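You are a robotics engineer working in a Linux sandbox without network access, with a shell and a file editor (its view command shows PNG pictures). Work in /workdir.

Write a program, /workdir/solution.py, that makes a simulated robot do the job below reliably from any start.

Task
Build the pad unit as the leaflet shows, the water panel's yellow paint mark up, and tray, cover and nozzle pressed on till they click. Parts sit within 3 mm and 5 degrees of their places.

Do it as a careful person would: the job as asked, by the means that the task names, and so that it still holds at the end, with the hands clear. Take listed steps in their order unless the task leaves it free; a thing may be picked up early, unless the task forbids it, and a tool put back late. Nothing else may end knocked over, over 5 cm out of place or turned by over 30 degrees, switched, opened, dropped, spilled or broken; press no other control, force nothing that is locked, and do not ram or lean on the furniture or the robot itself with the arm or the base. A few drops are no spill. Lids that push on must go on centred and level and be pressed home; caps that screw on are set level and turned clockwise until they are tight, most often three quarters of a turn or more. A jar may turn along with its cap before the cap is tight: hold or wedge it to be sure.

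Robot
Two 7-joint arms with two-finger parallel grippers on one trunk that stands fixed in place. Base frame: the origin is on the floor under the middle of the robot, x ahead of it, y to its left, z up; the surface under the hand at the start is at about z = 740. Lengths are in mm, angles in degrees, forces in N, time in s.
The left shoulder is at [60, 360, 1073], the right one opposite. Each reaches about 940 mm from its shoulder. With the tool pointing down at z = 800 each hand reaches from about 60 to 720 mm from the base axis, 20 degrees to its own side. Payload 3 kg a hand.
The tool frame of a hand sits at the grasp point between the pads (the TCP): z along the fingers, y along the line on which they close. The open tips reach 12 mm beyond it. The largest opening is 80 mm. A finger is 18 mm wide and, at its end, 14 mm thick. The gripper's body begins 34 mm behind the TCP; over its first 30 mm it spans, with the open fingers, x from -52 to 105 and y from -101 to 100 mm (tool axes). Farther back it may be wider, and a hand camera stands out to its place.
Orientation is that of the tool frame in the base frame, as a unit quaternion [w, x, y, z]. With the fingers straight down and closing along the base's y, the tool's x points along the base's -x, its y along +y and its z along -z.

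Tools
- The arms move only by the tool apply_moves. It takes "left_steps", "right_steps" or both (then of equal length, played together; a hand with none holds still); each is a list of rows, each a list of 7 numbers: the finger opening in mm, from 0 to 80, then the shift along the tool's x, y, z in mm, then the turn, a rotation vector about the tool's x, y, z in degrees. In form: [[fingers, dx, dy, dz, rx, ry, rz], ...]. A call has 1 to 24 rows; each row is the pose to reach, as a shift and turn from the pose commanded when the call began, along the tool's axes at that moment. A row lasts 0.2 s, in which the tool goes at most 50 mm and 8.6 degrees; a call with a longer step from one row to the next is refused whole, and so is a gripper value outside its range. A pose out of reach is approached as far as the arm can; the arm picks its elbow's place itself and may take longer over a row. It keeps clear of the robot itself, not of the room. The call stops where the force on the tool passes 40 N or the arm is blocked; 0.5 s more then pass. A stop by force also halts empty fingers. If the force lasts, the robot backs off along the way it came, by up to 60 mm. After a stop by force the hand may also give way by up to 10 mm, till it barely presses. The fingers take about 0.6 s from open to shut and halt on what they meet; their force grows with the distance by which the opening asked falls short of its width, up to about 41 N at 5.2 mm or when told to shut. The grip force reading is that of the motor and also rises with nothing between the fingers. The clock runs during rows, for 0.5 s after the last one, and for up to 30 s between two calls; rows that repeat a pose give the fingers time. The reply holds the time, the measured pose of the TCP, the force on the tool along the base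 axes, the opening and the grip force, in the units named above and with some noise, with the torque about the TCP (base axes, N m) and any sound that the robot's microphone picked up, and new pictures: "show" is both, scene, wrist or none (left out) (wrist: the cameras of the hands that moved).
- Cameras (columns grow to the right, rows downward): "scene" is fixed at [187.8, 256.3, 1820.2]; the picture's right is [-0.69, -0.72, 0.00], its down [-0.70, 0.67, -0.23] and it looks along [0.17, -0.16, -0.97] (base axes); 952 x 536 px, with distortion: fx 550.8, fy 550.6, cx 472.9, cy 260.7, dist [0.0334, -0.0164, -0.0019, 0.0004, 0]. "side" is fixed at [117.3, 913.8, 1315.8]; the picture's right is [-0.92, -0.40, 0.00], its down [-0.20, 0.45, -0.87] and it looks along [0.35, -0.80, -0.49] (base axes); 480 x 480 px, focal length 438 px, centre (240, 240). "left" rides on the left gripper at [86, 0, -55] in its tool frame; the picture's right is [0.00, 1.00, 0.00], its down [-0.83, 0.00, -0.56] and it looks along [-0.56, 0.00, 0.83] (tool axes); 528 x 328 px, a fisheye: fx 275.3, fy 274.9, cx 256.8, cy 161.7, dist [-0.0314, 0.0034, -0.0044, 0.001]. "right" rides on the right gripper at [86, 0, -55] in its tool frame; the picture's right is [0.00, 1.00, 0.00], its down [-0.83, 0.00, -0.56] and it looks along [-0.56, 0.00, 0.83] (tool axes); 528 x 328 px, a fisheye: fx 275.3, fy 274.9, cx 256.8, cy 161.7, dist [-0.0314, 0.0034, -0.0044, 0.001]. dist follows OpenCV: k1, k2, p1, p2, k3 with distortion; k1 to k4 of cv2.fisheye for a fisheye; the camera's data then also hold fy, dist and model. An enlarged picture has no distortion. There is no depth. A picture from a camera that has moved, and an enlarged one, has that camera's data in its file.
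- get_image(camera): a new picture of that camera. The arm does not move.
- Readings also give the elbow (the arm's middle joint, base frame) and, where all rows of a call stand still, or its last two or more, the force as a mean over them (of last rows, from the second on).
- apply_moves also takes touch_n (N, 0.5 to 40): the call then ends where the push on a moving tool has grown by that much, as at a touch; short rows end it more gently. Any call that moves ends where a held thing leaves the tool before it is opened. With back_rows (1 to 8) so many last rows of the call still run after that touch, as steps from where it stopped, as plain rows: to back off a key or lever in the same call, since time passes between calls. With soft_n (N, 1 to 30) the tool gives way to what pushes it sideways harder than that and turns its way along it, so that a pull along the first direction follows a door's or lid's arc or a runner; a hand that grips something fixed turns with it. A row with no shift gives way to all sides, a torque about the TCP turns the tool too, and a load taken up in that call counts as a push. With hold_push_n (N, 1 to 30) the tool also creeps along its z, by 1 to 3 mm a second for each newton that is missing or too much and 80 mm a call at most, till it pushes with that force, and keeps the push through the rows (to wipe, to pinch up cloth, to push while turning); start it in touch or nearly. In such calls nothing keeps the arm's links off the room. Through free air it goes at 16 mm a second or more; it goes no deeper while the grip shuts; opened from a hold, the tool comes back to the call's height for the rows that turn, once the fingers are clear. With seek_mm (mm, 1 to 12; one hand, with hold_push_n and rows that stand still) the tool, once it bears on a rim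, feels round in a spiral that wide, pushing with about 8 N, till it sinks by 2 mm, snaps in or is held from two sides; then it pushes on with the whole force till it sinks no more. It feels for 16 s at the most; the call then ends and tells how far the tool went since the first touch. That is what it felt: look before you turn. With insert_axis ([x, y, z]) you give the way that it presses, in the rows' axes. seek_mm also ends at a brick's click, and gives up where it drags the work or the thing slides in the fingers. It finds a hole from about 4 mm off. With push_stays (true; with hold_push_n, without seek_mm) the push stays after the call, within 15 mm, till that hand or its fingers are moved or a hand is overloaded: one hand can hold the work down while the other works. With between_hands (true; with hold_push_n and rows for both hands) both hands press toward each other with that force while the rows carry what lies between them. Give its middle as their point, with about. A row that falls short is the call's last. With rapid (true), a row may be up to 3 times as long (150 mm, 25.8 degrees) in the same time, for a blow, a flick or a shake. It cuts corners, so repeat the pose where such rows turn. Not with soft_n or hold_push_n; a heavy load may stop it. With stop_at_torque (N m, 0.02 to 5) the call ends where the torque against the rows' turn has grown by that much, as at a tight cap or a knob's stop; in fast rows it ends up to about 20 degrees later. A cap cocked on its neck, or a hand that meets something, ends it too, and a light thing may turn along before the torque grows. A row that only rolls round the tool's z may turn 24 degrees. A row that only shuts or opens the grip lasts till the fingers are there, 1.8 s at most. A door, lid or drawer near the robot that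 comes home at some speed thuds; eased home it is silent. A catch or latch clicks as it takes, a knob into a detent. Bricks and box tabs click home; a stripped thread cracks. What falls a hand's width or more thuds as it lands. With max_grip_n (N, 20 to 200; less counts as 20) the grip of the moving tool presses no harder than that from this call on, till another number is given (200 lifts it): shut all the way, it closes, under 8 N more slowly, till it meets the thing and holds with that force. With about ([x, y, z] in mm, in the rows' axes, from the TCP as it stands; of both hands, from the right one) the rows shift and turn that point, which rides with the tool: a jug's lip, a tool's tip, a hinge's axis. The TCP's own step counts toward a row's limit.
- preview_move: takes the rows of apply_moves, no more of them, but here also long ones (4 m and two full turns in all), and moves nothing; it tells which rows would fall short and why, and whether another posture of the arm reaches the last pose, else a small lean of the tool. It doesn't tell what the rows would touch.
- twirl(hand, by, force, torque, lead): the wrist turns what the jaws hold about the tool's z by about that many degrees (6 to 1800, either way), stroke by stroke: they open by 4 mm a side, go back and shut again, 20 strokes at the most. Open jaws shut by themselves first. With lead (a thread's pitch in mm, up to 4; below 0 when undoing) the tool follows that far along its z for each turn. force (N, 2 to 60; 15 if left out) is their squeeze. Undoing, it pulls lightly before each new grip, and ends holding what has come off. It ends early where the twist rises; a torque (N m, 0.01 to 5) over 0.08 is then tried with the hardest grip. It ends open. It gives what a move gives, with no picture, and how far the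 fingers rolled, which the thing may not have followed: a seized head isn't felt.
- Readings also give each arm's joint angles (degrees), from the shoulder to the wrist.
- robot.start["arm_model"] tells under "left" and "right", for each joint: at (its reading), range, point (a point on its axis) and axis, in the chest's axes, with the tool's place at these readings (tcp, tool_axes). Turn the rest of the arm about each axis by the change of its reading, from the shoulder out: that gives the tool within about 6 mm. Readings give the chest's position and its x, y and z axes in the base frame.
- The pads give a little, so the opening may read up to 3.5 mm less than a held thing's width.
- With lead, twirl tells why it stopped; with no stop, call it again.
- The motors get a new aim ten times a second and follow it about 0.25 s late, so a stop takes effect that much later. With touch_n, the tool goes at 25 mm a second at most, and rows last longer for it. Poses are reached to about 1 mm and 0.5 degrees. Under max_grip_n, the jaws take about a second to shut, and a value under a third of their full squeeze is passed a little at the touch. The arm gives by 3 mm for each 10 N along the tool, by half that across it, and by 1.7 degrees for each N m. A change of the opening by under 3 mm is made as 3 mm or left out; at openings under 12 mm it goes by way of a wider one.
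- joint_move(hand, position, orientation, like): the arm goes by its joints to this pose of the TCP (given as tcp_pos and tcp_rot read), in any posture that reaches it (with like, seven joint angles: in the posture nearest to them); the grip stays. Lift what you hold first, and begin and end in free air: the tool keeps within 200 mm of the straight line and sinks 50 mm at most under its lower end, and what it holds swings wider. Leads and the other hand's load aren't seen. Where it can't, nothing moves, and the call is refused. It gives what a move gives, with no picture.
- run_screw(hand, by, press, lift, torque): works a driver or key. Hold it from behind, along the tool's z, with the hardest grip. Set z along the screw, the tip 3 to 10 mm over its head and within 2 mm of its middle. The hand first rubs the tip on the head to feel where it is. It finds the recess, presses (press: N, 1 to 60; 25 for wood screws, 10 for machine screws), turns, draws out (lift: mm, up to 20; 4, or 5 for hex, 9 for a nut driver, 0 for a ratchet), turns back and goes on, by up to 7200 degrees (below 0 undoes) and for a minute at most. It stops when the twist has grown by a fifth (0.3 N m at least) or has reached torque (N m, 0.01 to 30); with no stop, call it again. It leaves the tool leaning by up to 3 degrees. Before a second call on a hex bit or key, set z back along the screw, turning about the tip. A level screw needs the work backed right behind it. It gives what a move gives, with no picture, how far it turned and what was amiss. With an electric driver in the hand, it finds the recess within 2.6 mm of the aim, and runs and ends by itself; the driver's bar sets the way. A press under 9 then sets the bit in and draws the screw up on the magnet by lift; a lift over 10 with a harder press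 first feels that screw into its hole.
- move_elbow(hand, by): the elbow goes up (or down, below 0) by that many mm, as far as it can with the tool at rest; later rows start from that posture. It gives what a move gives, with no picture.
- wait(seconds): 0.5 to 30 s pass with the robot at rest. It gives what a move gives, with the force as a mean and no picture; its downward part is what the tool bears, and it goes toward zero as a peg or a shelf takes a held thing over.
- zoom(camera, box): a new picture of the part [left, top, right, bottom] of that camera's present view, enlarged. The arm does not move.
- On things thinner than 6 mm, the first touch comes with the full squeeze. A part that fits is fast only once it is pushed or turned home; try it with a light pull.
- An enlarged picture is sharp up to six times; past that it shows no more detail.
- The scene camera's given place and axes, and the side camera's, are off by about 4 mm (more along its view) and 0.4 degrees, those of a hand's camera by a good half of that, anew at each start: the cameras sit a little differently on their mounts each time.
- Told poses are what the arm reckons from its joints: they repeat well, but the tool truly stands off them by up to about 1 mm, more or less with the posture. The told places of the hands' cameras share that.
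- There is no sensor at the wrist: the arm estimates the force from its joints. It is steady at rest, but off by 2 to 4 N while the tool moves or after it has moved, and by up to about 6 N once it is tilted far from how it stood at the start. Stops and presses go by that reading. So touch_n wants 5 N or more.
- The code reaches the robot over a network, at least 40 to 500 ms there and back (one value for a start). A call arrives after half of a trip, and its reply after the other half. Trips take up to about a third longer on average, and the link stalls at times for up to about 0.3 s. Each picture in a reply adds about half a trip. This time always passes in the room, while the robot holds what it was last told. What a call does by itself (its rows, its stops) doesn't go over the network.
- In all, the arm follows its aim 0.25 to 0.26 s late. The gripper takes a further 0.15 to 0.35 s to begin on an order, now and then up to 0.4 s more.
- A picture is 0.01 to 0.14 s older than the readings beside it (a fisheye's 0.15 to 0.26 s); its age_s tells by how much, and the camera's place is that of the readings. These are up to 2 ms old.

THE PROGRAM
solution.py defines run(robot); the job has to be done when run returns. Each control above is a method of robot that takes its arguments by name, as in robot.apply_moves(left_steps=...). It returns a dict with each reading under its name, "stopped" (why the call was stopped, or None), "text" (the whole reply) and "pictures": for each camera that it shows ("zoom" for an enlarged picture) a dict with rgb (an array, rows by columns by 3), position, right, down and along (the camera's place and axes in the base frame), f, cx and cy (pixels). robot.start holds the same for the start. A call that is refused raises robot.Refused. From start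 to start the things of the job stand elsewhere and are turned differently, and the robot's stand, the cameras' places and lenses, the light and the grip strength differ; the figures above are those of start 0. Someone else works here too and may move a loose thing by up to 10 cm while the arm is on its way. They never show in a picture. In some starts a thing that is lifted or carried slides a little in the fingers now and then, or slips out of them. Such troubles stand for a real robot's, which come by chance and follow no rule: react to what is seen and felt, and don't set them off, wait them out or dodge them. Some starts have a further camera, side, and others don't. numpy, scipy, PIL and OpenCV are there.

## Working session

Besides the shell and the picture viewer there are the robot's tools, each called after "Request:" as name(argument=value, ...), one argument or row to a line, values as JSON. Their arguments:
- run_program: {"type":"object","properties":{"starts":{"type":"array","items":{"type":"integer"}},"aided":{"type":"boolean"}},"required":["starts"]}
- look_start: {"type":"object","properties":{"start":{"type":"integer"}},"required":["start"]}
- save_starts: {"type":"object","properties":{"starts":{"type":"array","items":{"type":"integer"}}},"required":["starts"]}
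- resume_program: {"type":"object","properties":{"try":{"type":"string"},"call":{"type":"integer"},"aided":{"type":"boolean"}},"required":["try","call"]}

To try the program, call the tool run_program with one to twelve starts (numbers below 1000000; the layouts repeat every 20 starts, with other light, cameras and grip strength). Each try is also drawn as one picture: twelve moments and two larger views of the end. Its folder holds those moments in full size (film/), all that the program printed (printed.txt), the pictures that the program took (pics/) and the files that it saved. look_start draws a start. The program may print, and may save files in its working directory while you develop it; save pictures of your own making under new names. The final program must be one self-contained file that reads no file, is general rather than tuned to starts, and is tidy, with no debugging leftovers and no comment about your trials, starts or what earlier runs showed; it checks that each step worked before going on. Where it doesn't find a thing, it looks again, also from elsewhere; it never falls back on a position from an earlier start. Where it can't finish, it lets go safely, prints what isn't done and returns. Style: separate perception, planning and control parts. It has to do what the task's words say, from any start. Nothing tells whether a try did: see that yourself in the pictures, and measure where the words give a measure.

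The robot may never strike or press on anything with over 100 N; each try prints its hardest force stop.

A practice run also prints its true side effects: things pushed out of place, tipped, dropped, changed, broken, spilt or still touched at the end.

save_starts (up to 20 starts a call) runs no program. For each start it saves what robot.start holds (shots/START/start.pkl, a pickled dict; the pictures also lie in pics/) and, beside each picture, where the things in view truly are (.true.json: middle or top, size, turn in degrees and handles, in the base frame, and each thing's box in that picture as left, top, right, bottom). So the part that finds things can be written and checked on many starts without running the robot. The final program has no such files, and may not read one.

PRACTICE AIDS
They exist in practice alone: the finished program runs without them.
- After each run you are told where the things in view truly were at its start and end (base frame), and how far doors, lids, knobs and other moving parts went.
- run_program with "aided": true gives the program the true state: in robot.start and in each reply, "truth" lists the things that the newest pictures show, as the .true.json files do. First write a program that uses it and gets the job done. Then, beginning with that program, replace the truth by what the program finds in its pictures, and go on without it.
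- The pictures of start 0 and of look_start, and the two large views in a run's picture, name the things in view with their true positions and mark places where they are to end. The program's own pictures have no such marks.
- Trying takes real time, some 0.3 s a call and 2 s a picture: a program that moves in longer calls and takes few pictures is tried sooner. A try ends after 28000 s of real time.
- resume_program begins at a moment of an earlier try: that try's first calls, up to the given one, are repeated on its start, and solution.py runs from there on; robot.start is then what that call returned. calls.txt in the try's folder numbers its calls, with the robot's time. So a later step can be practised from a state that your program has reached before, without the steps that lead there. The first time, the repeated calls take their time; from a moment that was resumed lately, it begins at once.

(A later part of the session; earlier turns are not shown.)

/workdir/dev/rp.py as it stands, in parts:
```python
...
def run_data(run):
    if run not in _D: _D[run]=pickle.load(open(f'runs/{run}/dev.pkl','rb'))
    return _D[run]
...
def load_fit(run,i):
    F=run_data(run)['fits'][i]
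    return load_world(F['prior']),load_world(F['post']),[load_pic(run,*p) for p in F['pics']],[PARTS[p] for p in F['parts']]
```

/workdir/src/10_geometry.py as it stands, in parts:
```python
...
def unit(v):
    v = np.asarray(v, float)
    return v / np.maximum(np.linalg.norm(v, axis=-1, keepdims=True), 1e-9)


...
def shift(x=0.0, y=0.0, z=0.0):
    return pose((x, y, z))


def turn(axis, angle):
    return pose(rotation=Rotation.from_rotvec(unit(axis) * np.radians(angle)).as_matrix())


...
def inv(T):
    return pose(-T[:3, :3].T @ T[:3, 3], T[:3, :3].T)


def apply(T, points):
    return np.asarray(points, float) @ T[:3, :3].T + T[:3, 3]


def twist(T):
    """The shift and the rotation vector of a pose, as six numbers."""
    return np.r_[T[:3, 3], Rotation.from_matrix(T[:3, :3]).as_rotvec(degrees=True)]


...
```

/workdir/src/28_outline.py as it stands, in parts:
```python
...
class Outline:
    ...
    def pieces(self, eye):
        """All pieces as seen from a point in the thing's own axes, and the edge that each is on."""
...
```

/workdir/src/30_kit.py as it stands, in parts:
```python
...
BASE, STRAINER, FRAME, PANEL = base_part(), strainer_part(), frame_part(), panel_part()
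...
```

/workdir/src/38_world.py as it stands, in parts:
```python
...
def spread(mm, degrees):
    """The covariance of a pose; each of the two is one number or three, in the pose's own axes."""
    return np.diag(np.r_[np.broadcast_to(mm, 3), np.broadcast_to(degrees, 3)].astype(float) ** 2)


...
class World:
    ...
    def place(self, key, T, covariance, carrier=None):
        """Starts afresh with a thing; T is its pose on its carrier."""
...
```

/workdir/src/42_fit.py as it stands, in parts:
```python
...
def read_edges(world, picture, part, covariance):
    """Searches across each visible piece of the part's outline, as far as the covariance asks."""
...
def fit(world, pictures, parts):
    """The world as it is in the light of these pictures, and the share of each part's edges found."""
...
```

View /workdir/v/m.png

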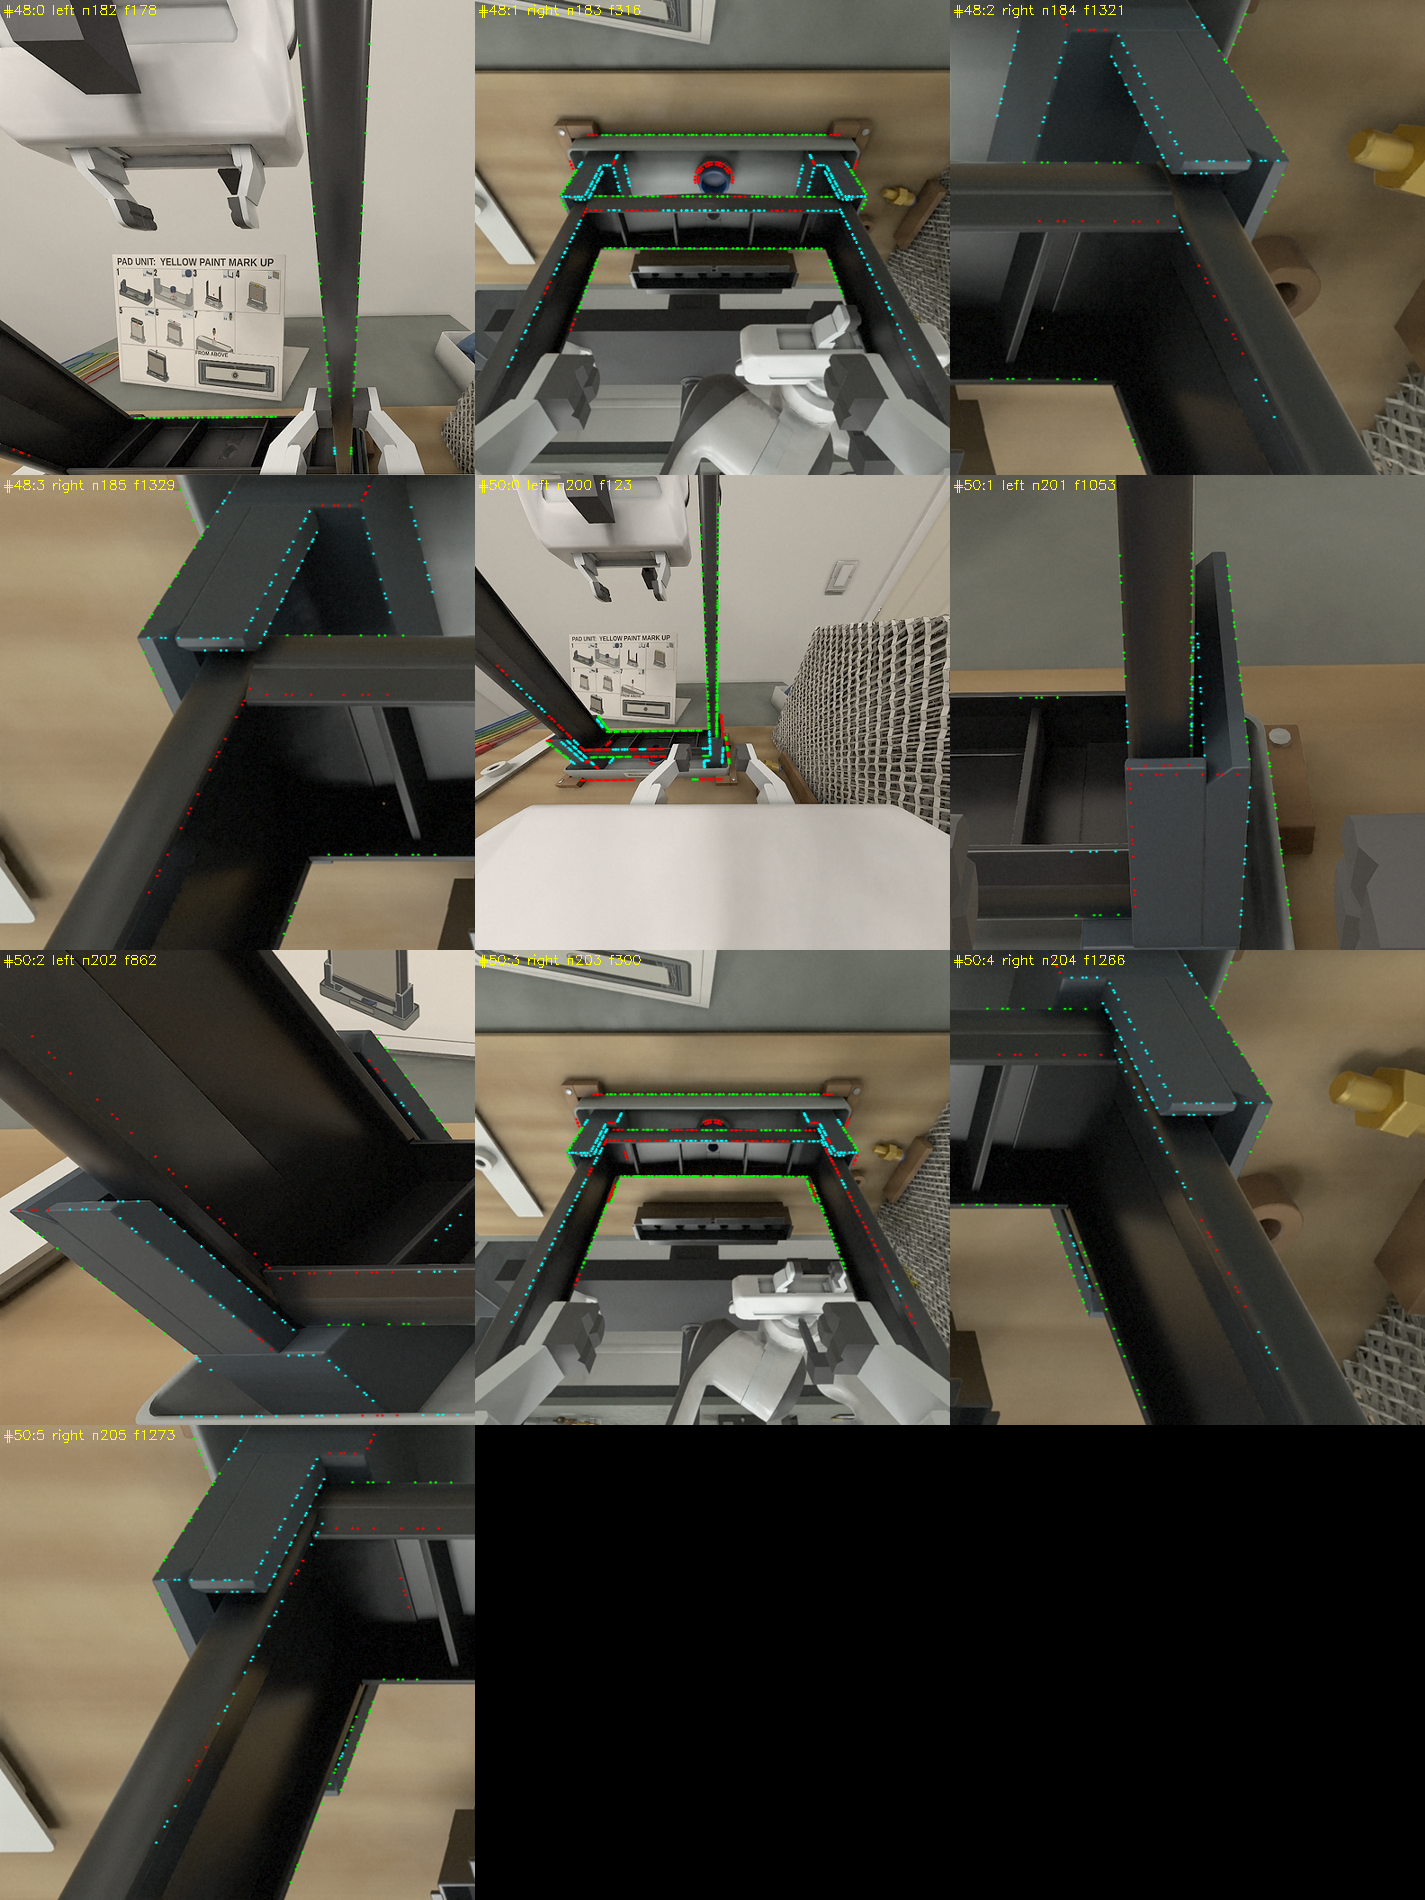

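```bash
cd /workdir && cat dev/pl.py | head -70; cat dev/p3.py; grep -n "FINAL.*frame" runs/021*/log.txt | cut -c1-200
```

```text
# perception lab
import sys,glob,pickle,json,os,time
os.chdir('/workdir')
DEV={}
def log(*a): print(*a)
for f in sorted(glob.glob('src/*.py')):
    if os.path.basename(f)<'45': exec(compile(open(f).read(),f,'exec'))
np.set_printoptions(suppress=True,precision=2,linewidth=200)
PARTS={p.name:p for p in (BASE,*ORDER)}
NAMES={'drain strainer':STRAINER,'short pad frame':FRAME,'small water panel':PANEL,'black water tray':TRAY,'splash cover':COVER,'feed nozzle':NOZZLE,'drain base':BASE}
def truth_pose(part,t):
    x,y,z=t['centre']; R=turn(Z,t['yaw']+90)
    if part is BASE: return shift(x,y,752)@R
    if part is STRAINER: return shift(x,y,752)
    if part is PANEL: return shift(x,y,752)@part.rests[0]
    off=0
    return shift(x,y,752)@R@shift(off)@part.rests[0]
def start_truth(n):
    T={}
    for f in glob.glob(f'/workdir/shots/{n%20}/pics/*.true.json'):
        for t in json.load(open(f))['things']:
            if t['name'] in NAMES: T[NAMES[t['name']]]=truth_pose(NAMES[t['name']],t)
    return T
def cam_pose(c): return pose(c['position'],np.column_stack([c['right'],c['down'],c['along']]))
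def grown(S,by): return Solids(S.poses,S.half+by)
def old_shots():
    "close-ups of start 7 with nothing moved"
    out=[]
    for f in sorted(glob.glob('runs/00[345]_start7/pics/*_zoom.png')):
        c=json.load(open(f[:-4]+'.json')); c['rgb']=cv2.imread(f)[...,::-1].copy(); C=cam_pose(c)
        scr=grown(gripper_solids(80),2).at(C@inv(CAMERA_MOUNT)) if C[2,3]<1300 else box(1,1,1)
        out.append(dict(name=f[5:8]+'/'+os.path.basename(f)[:3],pic=c,screens=scr,poses=start_truth(7),held=None,tag='',cam='hand' if C[2,3]<1300 else 'scene'))
    return out
def run_shots(run):
    D=pickle.load(open(f'runs/{run}/dev.pkl','rb')); arms={h:Arm(D['start'],h) for h in('left','right')}; out=[]
    for i,s in enumerate(D['shots']):
        scr=box(1,1,1); held=None
        for h,(T,q,w,load) in s['hands'].items():
            scr=scr+grown(gripper_solids(w),2).at(T)
            if h!=s['cam']: scr=scr+Solids([pose(m) for m in arms[h].balls(q[None])[0]],np.outer(Arm.RADII,[.9]*3))
            if load: held=PARTS[load]
        out.append(dict(s,name=f'{run}/{i}',screens=scr,poses={PARTS[k]:T for k,T in s['poses'].items()},held=held))
    return out
def overlay(pic,trial,parts,k=1.,gamma=.7,marks=True):
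    im=(255*(pic.rgb[...,::-1]/255.)**gamma).astype(np.uint8); im=cv2.resize(im,None,fx=k,fy=k,interpolation=cv2.INTER_CUBIC)
    for part in parts:
        r=read_edges(trial,pic,part,trial.covariance*0)
        if r is None: continue
        o=r.odds(np.zeros(len(r.width)),r.width).sum(1); view=trial[pic.camera]
        pcs=visible_pieces(trial,part,view[:3,3],pic.screens)[0]; px=pic.project(view,pcs)
        for d,oo in zip(r.debug,o):
            j=np.argmin(np.linalg.norm(px[:,0]-d[2:4],axis=1)+np.linalg.norm(px[:,-1]-d[4:6],axis=1))
            col=((0,255,0) if d[1] else (255,255,0)) if oo>1 else (0,0,255)
            for p in px[j][1::3] if not marks else px[j][[2,5,6,9]]: cv2.circle(im,tuple(np.round(((p+.5)*k-.5)*16).astype(int).tolist()),10,col,-1,cv2.LINE_AA,4)
    return im
def sheet(ims,cols,out='v/m.png'):
    h=max(i.shape[0] for i in ims); w=max(i.shape[1] for i in ims); ims=[cv2.copyMakeBorder(i,0,h-i.shape[0],0,w-i.shape[1],0) for i in ims]
    while len(ims)%cols: ims.append(np.zeros_like(ims[0]))
    cv2.imwrite(out,np.vstack([np.hstack(ims[i:i+cols]) for i in range(0,len(ims),cols)]))
def label(im,t): cv2.putText(im,t,(3,14),0,.45,(0,255,255),1); return im
def single(s,parts,cam=(1.5,.25),part_sd=(.4,.3)):
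    W=World()
    for p,T in s['poses'].items(): W.place(p,T,spread(*part_sd) if p is not s['held'] else spread(1.5,1))
    W.place('cam',cam_pose(s['pic']),spread(*cam) if s['cam']!='scene' else spread(4,.4)); pic=Picture(s['pic'],'cam',s['screens'])
    trial,sup=fit(W,[pic],[p for p in parts if p in W])
    return W,pic,trial,sup
exec(open('/workdir/dev/pl.py').read())
import collections
S=[s for s in run_shots('019_start7') if s['cam']!='scene']
cams,P=pickle.load(open('/tmp/bundle_cam.pkl','rb'))
W=World()
for k,T in P.items(): W.place(PARTS[k],T,spread(.3,0))
acc=collections.defaultdict(list)
for s in S:
    W.place('c',cams[s['name']],spread(0,0)); pic=Picture(s['pic'],'c',s['screens'])
    for part in W.parts:
        if part is PANEL: continue
        r=read_edges(W,pic,part,W.covariance)
        if r is None: continue
        d=r.debug; ways=d[:,8:11]; pt=d[:,11:14]; sc=np.linalg.norm(ways,axis=1)
        o=r.odds(np.zeros(len(sc)),sc*.7); j=o.argmax(1); pk=r.peaks[np.arange(len(j)),j]; ok=o.max(1)>.7
        pcs,edge=part.outline.pieces(apply(inv(W[part]),W['c'][:3,3]))
        for i in range(len(sc)):
            if sc[i]<2: continue
            e=pcs[edge==d[i,0]]; dv=np.abs(unit(e[-1,-1]-e[0,0])); w=ways[i]/sc[i]
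            curved=np.linalg.norm(np.cross(unit(e[0,1]-e[0,0]),unit(e[0,-1]-e[0,-2])))>.01
            if curved or part in(STRAINER,NOZZLE) or (part is COVER and dv[2]>.9):
                c=e.reshape(-1,3).mean(0) if curved else np.zeros(3); rad=(pt[i]-c)*[1,1,0]; key=('r' if curved else 'barrel',round(float(np.linalg.norm(rad)),1 if curved else 0),round(float(e[...,2].mean()),1)); w=np.array([w@unit(rad),0,w[2]])
            else:
                m=e.reshape(-1,3).mean(0); sg=np.r_[np.sign(pt[i,:2]+1e-6),1]; w=w*sg; key=('xyz'[dv.argmax()],*[round(float(v),1) for v in np.delete(np.r_[np.abs(m[:2]),m[2]],dv.argmax())])
            acc[part.name,key].append([*w,pk[i]/sc[i],ok[i],r.weight[i],d[i,1]!=0])
for (n,key),v in sorted(acc.items()):
    v=np.array(v); g=v[v[:,4]>0]
    if len(v)<8: continue
    A=g[:,:3]*g[:,5:6]**.5; b=g[:,3]*g[:,5]**.5; x=np.linalg.solve(A.T@A+.5*np.eye(3),A.T@b)
    print(n,key,'n',len(v),'sil %.1f found %.2f'%(v[:,6].mean(),v[:,4].mean()),x,'rms %.2f'%np.sqrt(np.mean((g[:,:3]@x-g[:,3])**2)) if len(g) else '', '<<<' if np.abs(x).max()>.3 else '')
runs/021_start20/log.txt:164:316   394   > FINAL False frame off [ 0.   1.7 25.5  6.7  1.5 -0.6] doubt [0.17 0.2  0.39]
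runs/021_start24/log.txt:119:220   249   > FINAL False frame off [ 1.  -1.1 -2.8 -0.3  0.1 -0.1] doubt [0.21 0.14 0.26]
runs/021_start27/log.txt:113:205   261   > FINAL False frame off [ 0.2 -1.3 -2.9 -0.4  0.7  0. ] doubt [0.25 0.16 0.32]
```

```bash
cd /workdir && export OMP_NUM_THREADS=1 && cat > dev/f1.py <<'EOF'
exec(open('/workdir/dev/rp.py').read())
import collections
# frame pinned at its seat height; residuals per edge
acc=collections.defaultdict(list)
for run in ('021_start24','021_start27'):
    D=run_data(run)
    for i,F in enumerate(D['fits']):
        if F['tag']!='track' or 'frame' not in F['parts'] or not (F['support'].get('frame',0)>.3): continue
        W,T,pics,parts=load_fit(run,i)
        if T.carrier[FRAME] is not BASE or abs(T.local[FRAME][2,2])<.9 or T.local[FRAME][2,3]>52: continue
        if PANEL in parts and T.carrier[PANEL] is not BASE: parts=[FRAME,BASE]
        b=T[BASE]; yaw=np.degrees(np.arctan2(b[1,0],b[0,0]))
        T.place(BASE,shift(b[0,3],b[1,3],752)@turn(Z,yaw),spread((1,1,.01),(0,0,.2)))
        T.place(FRAME,FRAME.seat,spread((.7,1.2,ZS:=float(sys.argv[1])),(.02,.02,.25)),BASE)
        for k in ('left tool','right tool'): T.covariance[T.slot[k],T.slot[k]]+=spread(.5,.06)
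        T2,sup=fit(T,pics,[FRAME,BASE])
        print(run,i,{p.name:round(float(v),2) for p,v in sup.items()},twist(T2.local[FRAME]))
        for pic in pics:
            part=FRAME
            r=read_edges(T2,pic,part,T2.covariance*0+np.eye(len(T2.covariance))*.02)
            if r is None: continue
            d=r.debug; ways=d[:,8:11]; pt=d[:,11:14]; sc=np.linalg.norm(ways,axis=1)
            pcs,edge=part.outline.pieces(apply(inv(T2[part]),T2[pic.camera][:3,3]))
            for n in range(len(sc)):
                if sc[n]<2: continue
                e=pcs[edge==d[n,0]]; dv=np.abs(unit(e[-1,-1]-e[0,0])); w=ways[n]/sc[n]
                m=e.reshape(-1,3).mean(0); sg=np.r_[np.sign(pt[n,:2]+1e-6),1]; w=w*sg
                k=int(np.abs(w).argmax()); s=np.sign(w[k]); w=w*s
                key=('xyz'[dv.argmax()],*[round(float(v),1) for v in np.delete(np.r_[np.abs(m[:2]),m[2]],dv.argmax())],bool(d[n,1]),tuple(np.round(w*3)/3+0))
                acc[key].append([(s*p/sc[n],st) for p,st in zip(r.peaks[n],r.strengths[n]) if st>0])
for k,v in sorted(acc.items()):
    if len(v)<10: continue
    h=np.zeros(25)
    for one in v:
        for p,st in one:
            if abs(p)<6: h[int(round(p*2))+12]+=st
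    print(k[:4],np.round(k[4],1),len(v),' '.join('%2d'%(20*x/len(v)) if x/len(v)>.05 else ' .' for x in h))
EOF
python dev/f1.py 0.01
```

```text
021_start24 50 {'frame': 0.69, 'base': 0.58} [ 1.98 -0.99 46.   -0.01 -0.01 -0.46]Traceback (most recent call last):
  File "/workdir/dev/f1.py", line 9, in <module>
    W,T,pics,parts=load_fit(run,i)
                   ~~~~~~~~^^^^^^^
  File "<string>", line 24, in load_fit
  File "<string>", line 5, in load_world
TypeError: 'tuple' object is not callable
```

```bash
cd /workdir && export OMP_NUM_THREADS=1 && sed -i 's/key=(\x27xyz/ky=(\x27xyz/; s/acc\[key\]/acc[ky]/' dev/f1.py && python dev/f1.py 0.01 | cut -c1-170
```

```text
021_start24 50 {'frame': 0.69, 'base': 0.58} [ 1.98 -0.99 46.   -0.01 -0.01 -0.46]
021_start24 60 {'frame': 0.69, 'base': 0.84} [ 0.49  0.24 46.   -0.    0.   -0.25]
021_start24 61 {'frame': 0.71, 'base': 0.72} [ 0.34  0.8  46.   -0.   -0.   -0.27]
021_start24 62 {'frame': 0.69, 'base': 0.77} [ 0.39  0.76 46.   -0.   -0.   -0.26]
021_start24 63 {'frame': 0.71, 'base': 0.7} [ 0.41  0.17 46.   -0.   -0.   -0.31]
021_start24 64 {'frame': 0.71, 'base': 0.75} [ 0.28  0.28 46.   -0.   -0.   -0.27]
021_start24 67 {'frame': 0.63, 'base': 0.64} [ 0.32 -1.33 46.    0.    0.    0.04]
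021_start24 68 {'frame': 0.59, 'base': 0.65} [ 0.11 -1.41 46.    0.    0.    0.01]
021_start24 69 {'frame': 0.6, 'base': 0.7} [ 0.28 -1.76 46.    0.    0.    0.06]
021_start24 70 {'frame': 0.74, 'base': 0.55} [ 0.59 -1.55 46.   -0.01  0.   -0.02]
021_start24 104 {'frame': 0.7, 'base': 0.7} [ 0.97 -1.35 46.    0.   -0.    0.09]
021_start24 105 {'frame': 0.69, 'base': 0.71} [-0.88 -1.42 46.   -0.    0.01 -0.14]
021_start24 106 {'frame': 0.69, 'base': 0.72} [-0.93 -1.42 46.    0.    0.01 -0.15]
021_start24 107 {'frame': 0.68, 'base': 0.67} [-0.93  0.08 46.   -0.    0.01 -0.03]
021_start24 108 {'frame': 0.72, 'base': 0.68} [-1.05 -1.41 46.   -0.    0.   -0.06]
021_start24 109 {'frame': 0.72, 'base': 0.56} [-1.59 -1.41 46.   -0.    0.    0.18]
021_start24 110 {'frame': 0.69, 'base': 0.7} [-1.63 -1.31 46.   -0.    0.01 -0.2 ]
021_start24 118 {'frame': 0.66, 'base': 0.72} [-0.61 -1.87 46.   -0.    0.   -0.04]
021_start24 119 {'frame': 0.7, 'base': 0.71} [-0.43 -0.13 46.   -0.    0.   -0.3 ]
021_start24 120 {'frame': 0.68, 'base': 0.72} [-0.58 -0.56 46.    0.    0.   -0.05]
021_start24 121 {'frame': 0.64, 'base': 0.77} [-0.11 -0.21 46.   -0.    0.    0.01]
021_start24 122 {'frame': 0.69, 'base': 0.73} [-0.02 -0.28 46.    0.    0.   -0.04]
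021_start27 50 {'frame': 0.64, 'base': 0.62} [ 1.88 -0.86 46.   -0.01  0.   -0.12]
021_start27 60 {'frame': 0.49, 'base': 0.76} [-1.11  0.44 46.   -0.    0.   -0.12]
021_start27 61 {'frame': 0.61, 'base': 0.59} [-1.34  0.45 46.    0.    0.   -0.16]
021_start27 62 {'frame': 0.71, 'base': 0.6} [-1.65  0.49 46.    0.    0.01 -0.15]
021_start27 63 {'frame': 0.67, 'base': 0.65} [-1.34  0.65 46.   -0.    0.   -0.18]
021_start27 64 {'frame': 0.72, 'base': 0.68} [-1.34  0.51 46.   -0.    0.   -0.03]
021_start27 65 {'frame': 0.72, 'base': 0.68} [-1.32  0.43 46.   -0.    0.   -0.06]
021_start27 68 {'frame': 0.62, 'base': 0.58} [ 0.49 -1.26 46.    0.    0.    0.09]
021_start27 69 {'frame': 0.62, 'base': 0.56} [ 0.11 -1.05 46.    0.    0.    0.03]
021_start27 70 {'frame': 0.62, 'base': 0.71} [-0.61 -1.45 46.    0.   -0.   -0.17]
021_start27 71 {'frame': 0.69, 'base': 0.65} [ 0.25 -1.68 46.   -0.    0.    0.04]
021_start27 80 {'frame': 0.7, 'base': 0.57} [-0.97  0.   46.   -0.   -0.   -0.13]
021_start27 81 {'frame': 0.65, 'base': 0.55} [-0.52 -0.38 46.    0.    0.   -0.3 ]
021_start27 82 {'frame': 0.68, 'base': 0.56} [-1.03  0.48 46.    0.   -0.   -0.1 ]
021_start27 83 {'frame': 0.65, 'base': 0.6} [-0.2   0.32 46.    0.    0.01  0.17]
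021_start27 84 {'frame': 0.56, 'base': 0.61} [-0.84  0.7  46.    0.    0.    0.35]
021_start27 85 {'frame': 0.66, 'base': 0.58} [-0.93  0.   46.   -0.   -0.   -0.08]
021_start27 93 {'frame': 0.73, 'base': 0.45} [ 0.89  1.14 46.    0.    0.   -0.17]
021_start27 94 {'frame': 0.62, 'base': 0.57} [ 0.21 -0.15 46.   -0.    0.    0.19]
021_start27 95 {'frame': 0.64, 'base': 0.56} [ 0.3  -0.07 46.    0.    0.    0.16]
021_start27 96 {'frame': 0.69, 'base': 0.55} [ 0.53  1.06 46.    0.    0.   -0.14]
021_start27 97 {'frame': 0.65, 'base': 0.58} [ 0.5  -0.03 46.    0.    0.    0.18]
('x', 131.2, 288.3, False) [ 0.3  0.7 -0.7] 40  .  .  1  2  1  1  2  2  2  1  2  5  2  2  6  .  .  1  .  1  1  .  1  .  .
('x', 131.2, 288.3, False) [ 0.3  1.  -0.3] 102  .  .  1  1  .  2  1  2  4  2  3  3  4  2  4  4  2  2  5  2  2  2  1  .  .
('x', 131.2, 288.3, False) [0.3 1.  0. ] 49  .  2  2  .  .  .  2  2  2  1  1  4  3  3  3  3  2  4  5  2  8  .  2  1  .
('x', 131.2, 288.3, False) [0.3 1.  0.3] 10  .  .  1  .  1  .  1  6  1  8  .  7  .  9  .  4  1  4  9  1  .  .  .  .  .
('x', 131.2, 288.3, True) [0.  0.3 1. ] 27  .  .  .  .  .  .  .  .  .  .  2  3  9  6  .  .  1  .  .  .  .  .  .  .  .
('x', 131.2, 288.3, True) [ 0.3  0.7 -0.7] 24  .  .  .  .  1  .  1  .  1  .  .  . 11  .  .  7  2  .  .  2  1  1  .  .  .
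('y', 25.8, 22.7, True) [0.7 0.  0.7] 10  .  .  .  .  .  .  .  1  .  1  3  8  5  3  7  3  .  .  .  .  .  .  .  .  .
('y', 26.2, 284.7, False) [-0.7  0.   0.7] 11  .  .  .  .  .  .  1  4  1  2  3  2  8  1  1  5  5  .  1  1  1  2  .  .  .
('y', 26.2, 284.7, False) [1. 0. 0.] 13  .  .  .  .  .  3  2  .  .  .  7  3  6  .  .  1  1 12  5  5  2  2  .  .  .
('y', 26.2, 284.7, False) [1.  0.  0.3] 54  .  .  .  .  .  .  .  1  1  1  2  4  9  2  1  1  5  5  1  .  .  1  .  .  .
('y', 26.2, 284.7, True) [ 1.   0.  -0.3] 19  .  .  3  3  1  1  .  4  .  3  .  . 11  .  .  .  3  5  .  1  .  .  .  .  .
('y', 28.3, 7.0, True) [1. 0. 0.] 59  .  9  .  2  1  5  2  .  .  .  2  . 10  .  .  .  .  .  .  .  .  .  .  .  .
('z', 0.0, 134.3, False) [-0.3  1.   0. ] 118  .  .  .  .  .  .  1  .  .  .  .  .  .  1  6  3  .  1  .  2 13  .  4  3  .
('z', 0.0, 134.3, False) [0. 1. 0.] 36  .  1  9  4  1  .  1  .  .  1  .  .  . 11  6  4 13  .  .  .  .  .  .  .  .
('z', 0.0, 134.3, False) [ 0.7 -0.7  0. ] 62  .  .  .  .  .  .  .  .  .  4  3  6  .  .  .  .  .  .  .  .  .  .  .  .  .
('z', 0.0, 134.3, False) [0.7 0.7 0. ] 35  .  .  .  .  .  .  .  .  .  .  .  .  4  6  9  2  .  .  .  .  .  1  .  .  .
('z', 0.0, 134.3, False) [ 1.  -0.7  0. ] 57  .  .  .  .  .  .  1  .  .  .  5 10  4  .  .  .  .  .  .  .  .  .  .  .  .
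('z', 0.0, 134.3, False) [1. 0. 0.] 75  .  .  .  .  .  .  .  .  .  .  .  3  6  4  1  .  .  .  .  .  .  .  .  .  .
('z', 25.2, 120.7, False) [0.3 1.  0. ] 33  .  .  .  .  .  1  1  2  5  2  .  4 10  4  2  1  2  .  .  .  .  .  .  .  .
('z', 25.2, 120.7, False) [0.7 0.7 0. ] 20  .  .  .  .  .  .  .  .  .  2  4  5  4  3  1  4  3  1  2  .  1  1  .  .  .
('z', 25.2, 120.7, False) [1.  0.3 0. ] 21  1  1  2  .  .  1  3  .  .  .  .  .  3  .  1  .  4  1  .  5  .  1  5  2  .
('z', 25.4, 133.4, False) [-0.7  0.7  0. ] 24  .  .  .  1  .  1  1  .  3  2  6  2  2  .  .  .  .  .  .  .  .  .  .  .  .
('z', 25.4, 133.4, False) [-0.3  1.   0. ] 91  .  .  .  .  .  .  .  .  2  .  .  9  1  1  .  .  .  .  .  .  .  .  .  .  .
('z', 25.4, 133.4, False) [0. 1. 0.] 18  .  .  1  2  .  .  .  .  .  2  5 15  5  .  .  .  .  .  .  .  . 18  .  3  .
('z', 25.4, 133.4, False) [1. 0. 0.] 128  .  .  .  .  .  .  .  .  .  .  .  .  1  4  2  6  2  2  1 12  3  3  1  .  .
('z', 26.2, 120.8, True) [-0.3  1.   0. ] 42  .  .  .  .  .  .  .  .  1  1  3  . 12  2  5  1  3  2  .  .  .  .  .  .  .
('z', 26.3, 133.4, True) [0. 1. 0.] 62  .  .  1  2  1  .  .  1  2  9  1  2 16  1  .  .  .  .  .  .  .  .  .  .  .
('z', 26.3, 133.4, True) [0.3 1.  0. ] 176  .  .  4  1  1  1  1  .  2  9  .  . 16  .  .  1  .  .  .  .  .  .  .  .  .
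('z', 26.3, 133.4, True) [0.7 0.7 0. ] 138  .  .  .  .  .  .  .  .  2  9  .  2 16  3  1  1  .  1  .  .  .  .  .  .  .
('z', 26.3, 133.4, True) [0.7 1.  0. ] 34  .  .  .  .  .  .  .  . 10  .  .  1 16  .  .  .  .  .  1  .  .  .  .  .  .
('z', 27.7, 130.4, True) [1.  0.3 0. ] 10  .  1  6  .  2  .  6  .  . 11  .  3  9  3  .  .  .  1  2  .  .  1  .  .  .
('z', 28.0, 124.0, True) [1. 0. 0.] 13  .  .  .  .  .  .  8  2  7  9  .  . 15  1  .  .  .  1  .  .  .  .  .  .  .
('z', 28.3, 127.0, False) [1. 0. 0.] 39  .  .  .  .  .  .  3  .  7  1  4  1  7  8  .  6  5  1  1  3  .  .  .  .  .
('z', 28.3, 127.0, True) [1. 0. 0.] 109  .  .  .  .  .  1  2  3  5  1  .  1  8  4  2  1  .  .  .  .  .  1  .  1  .
```

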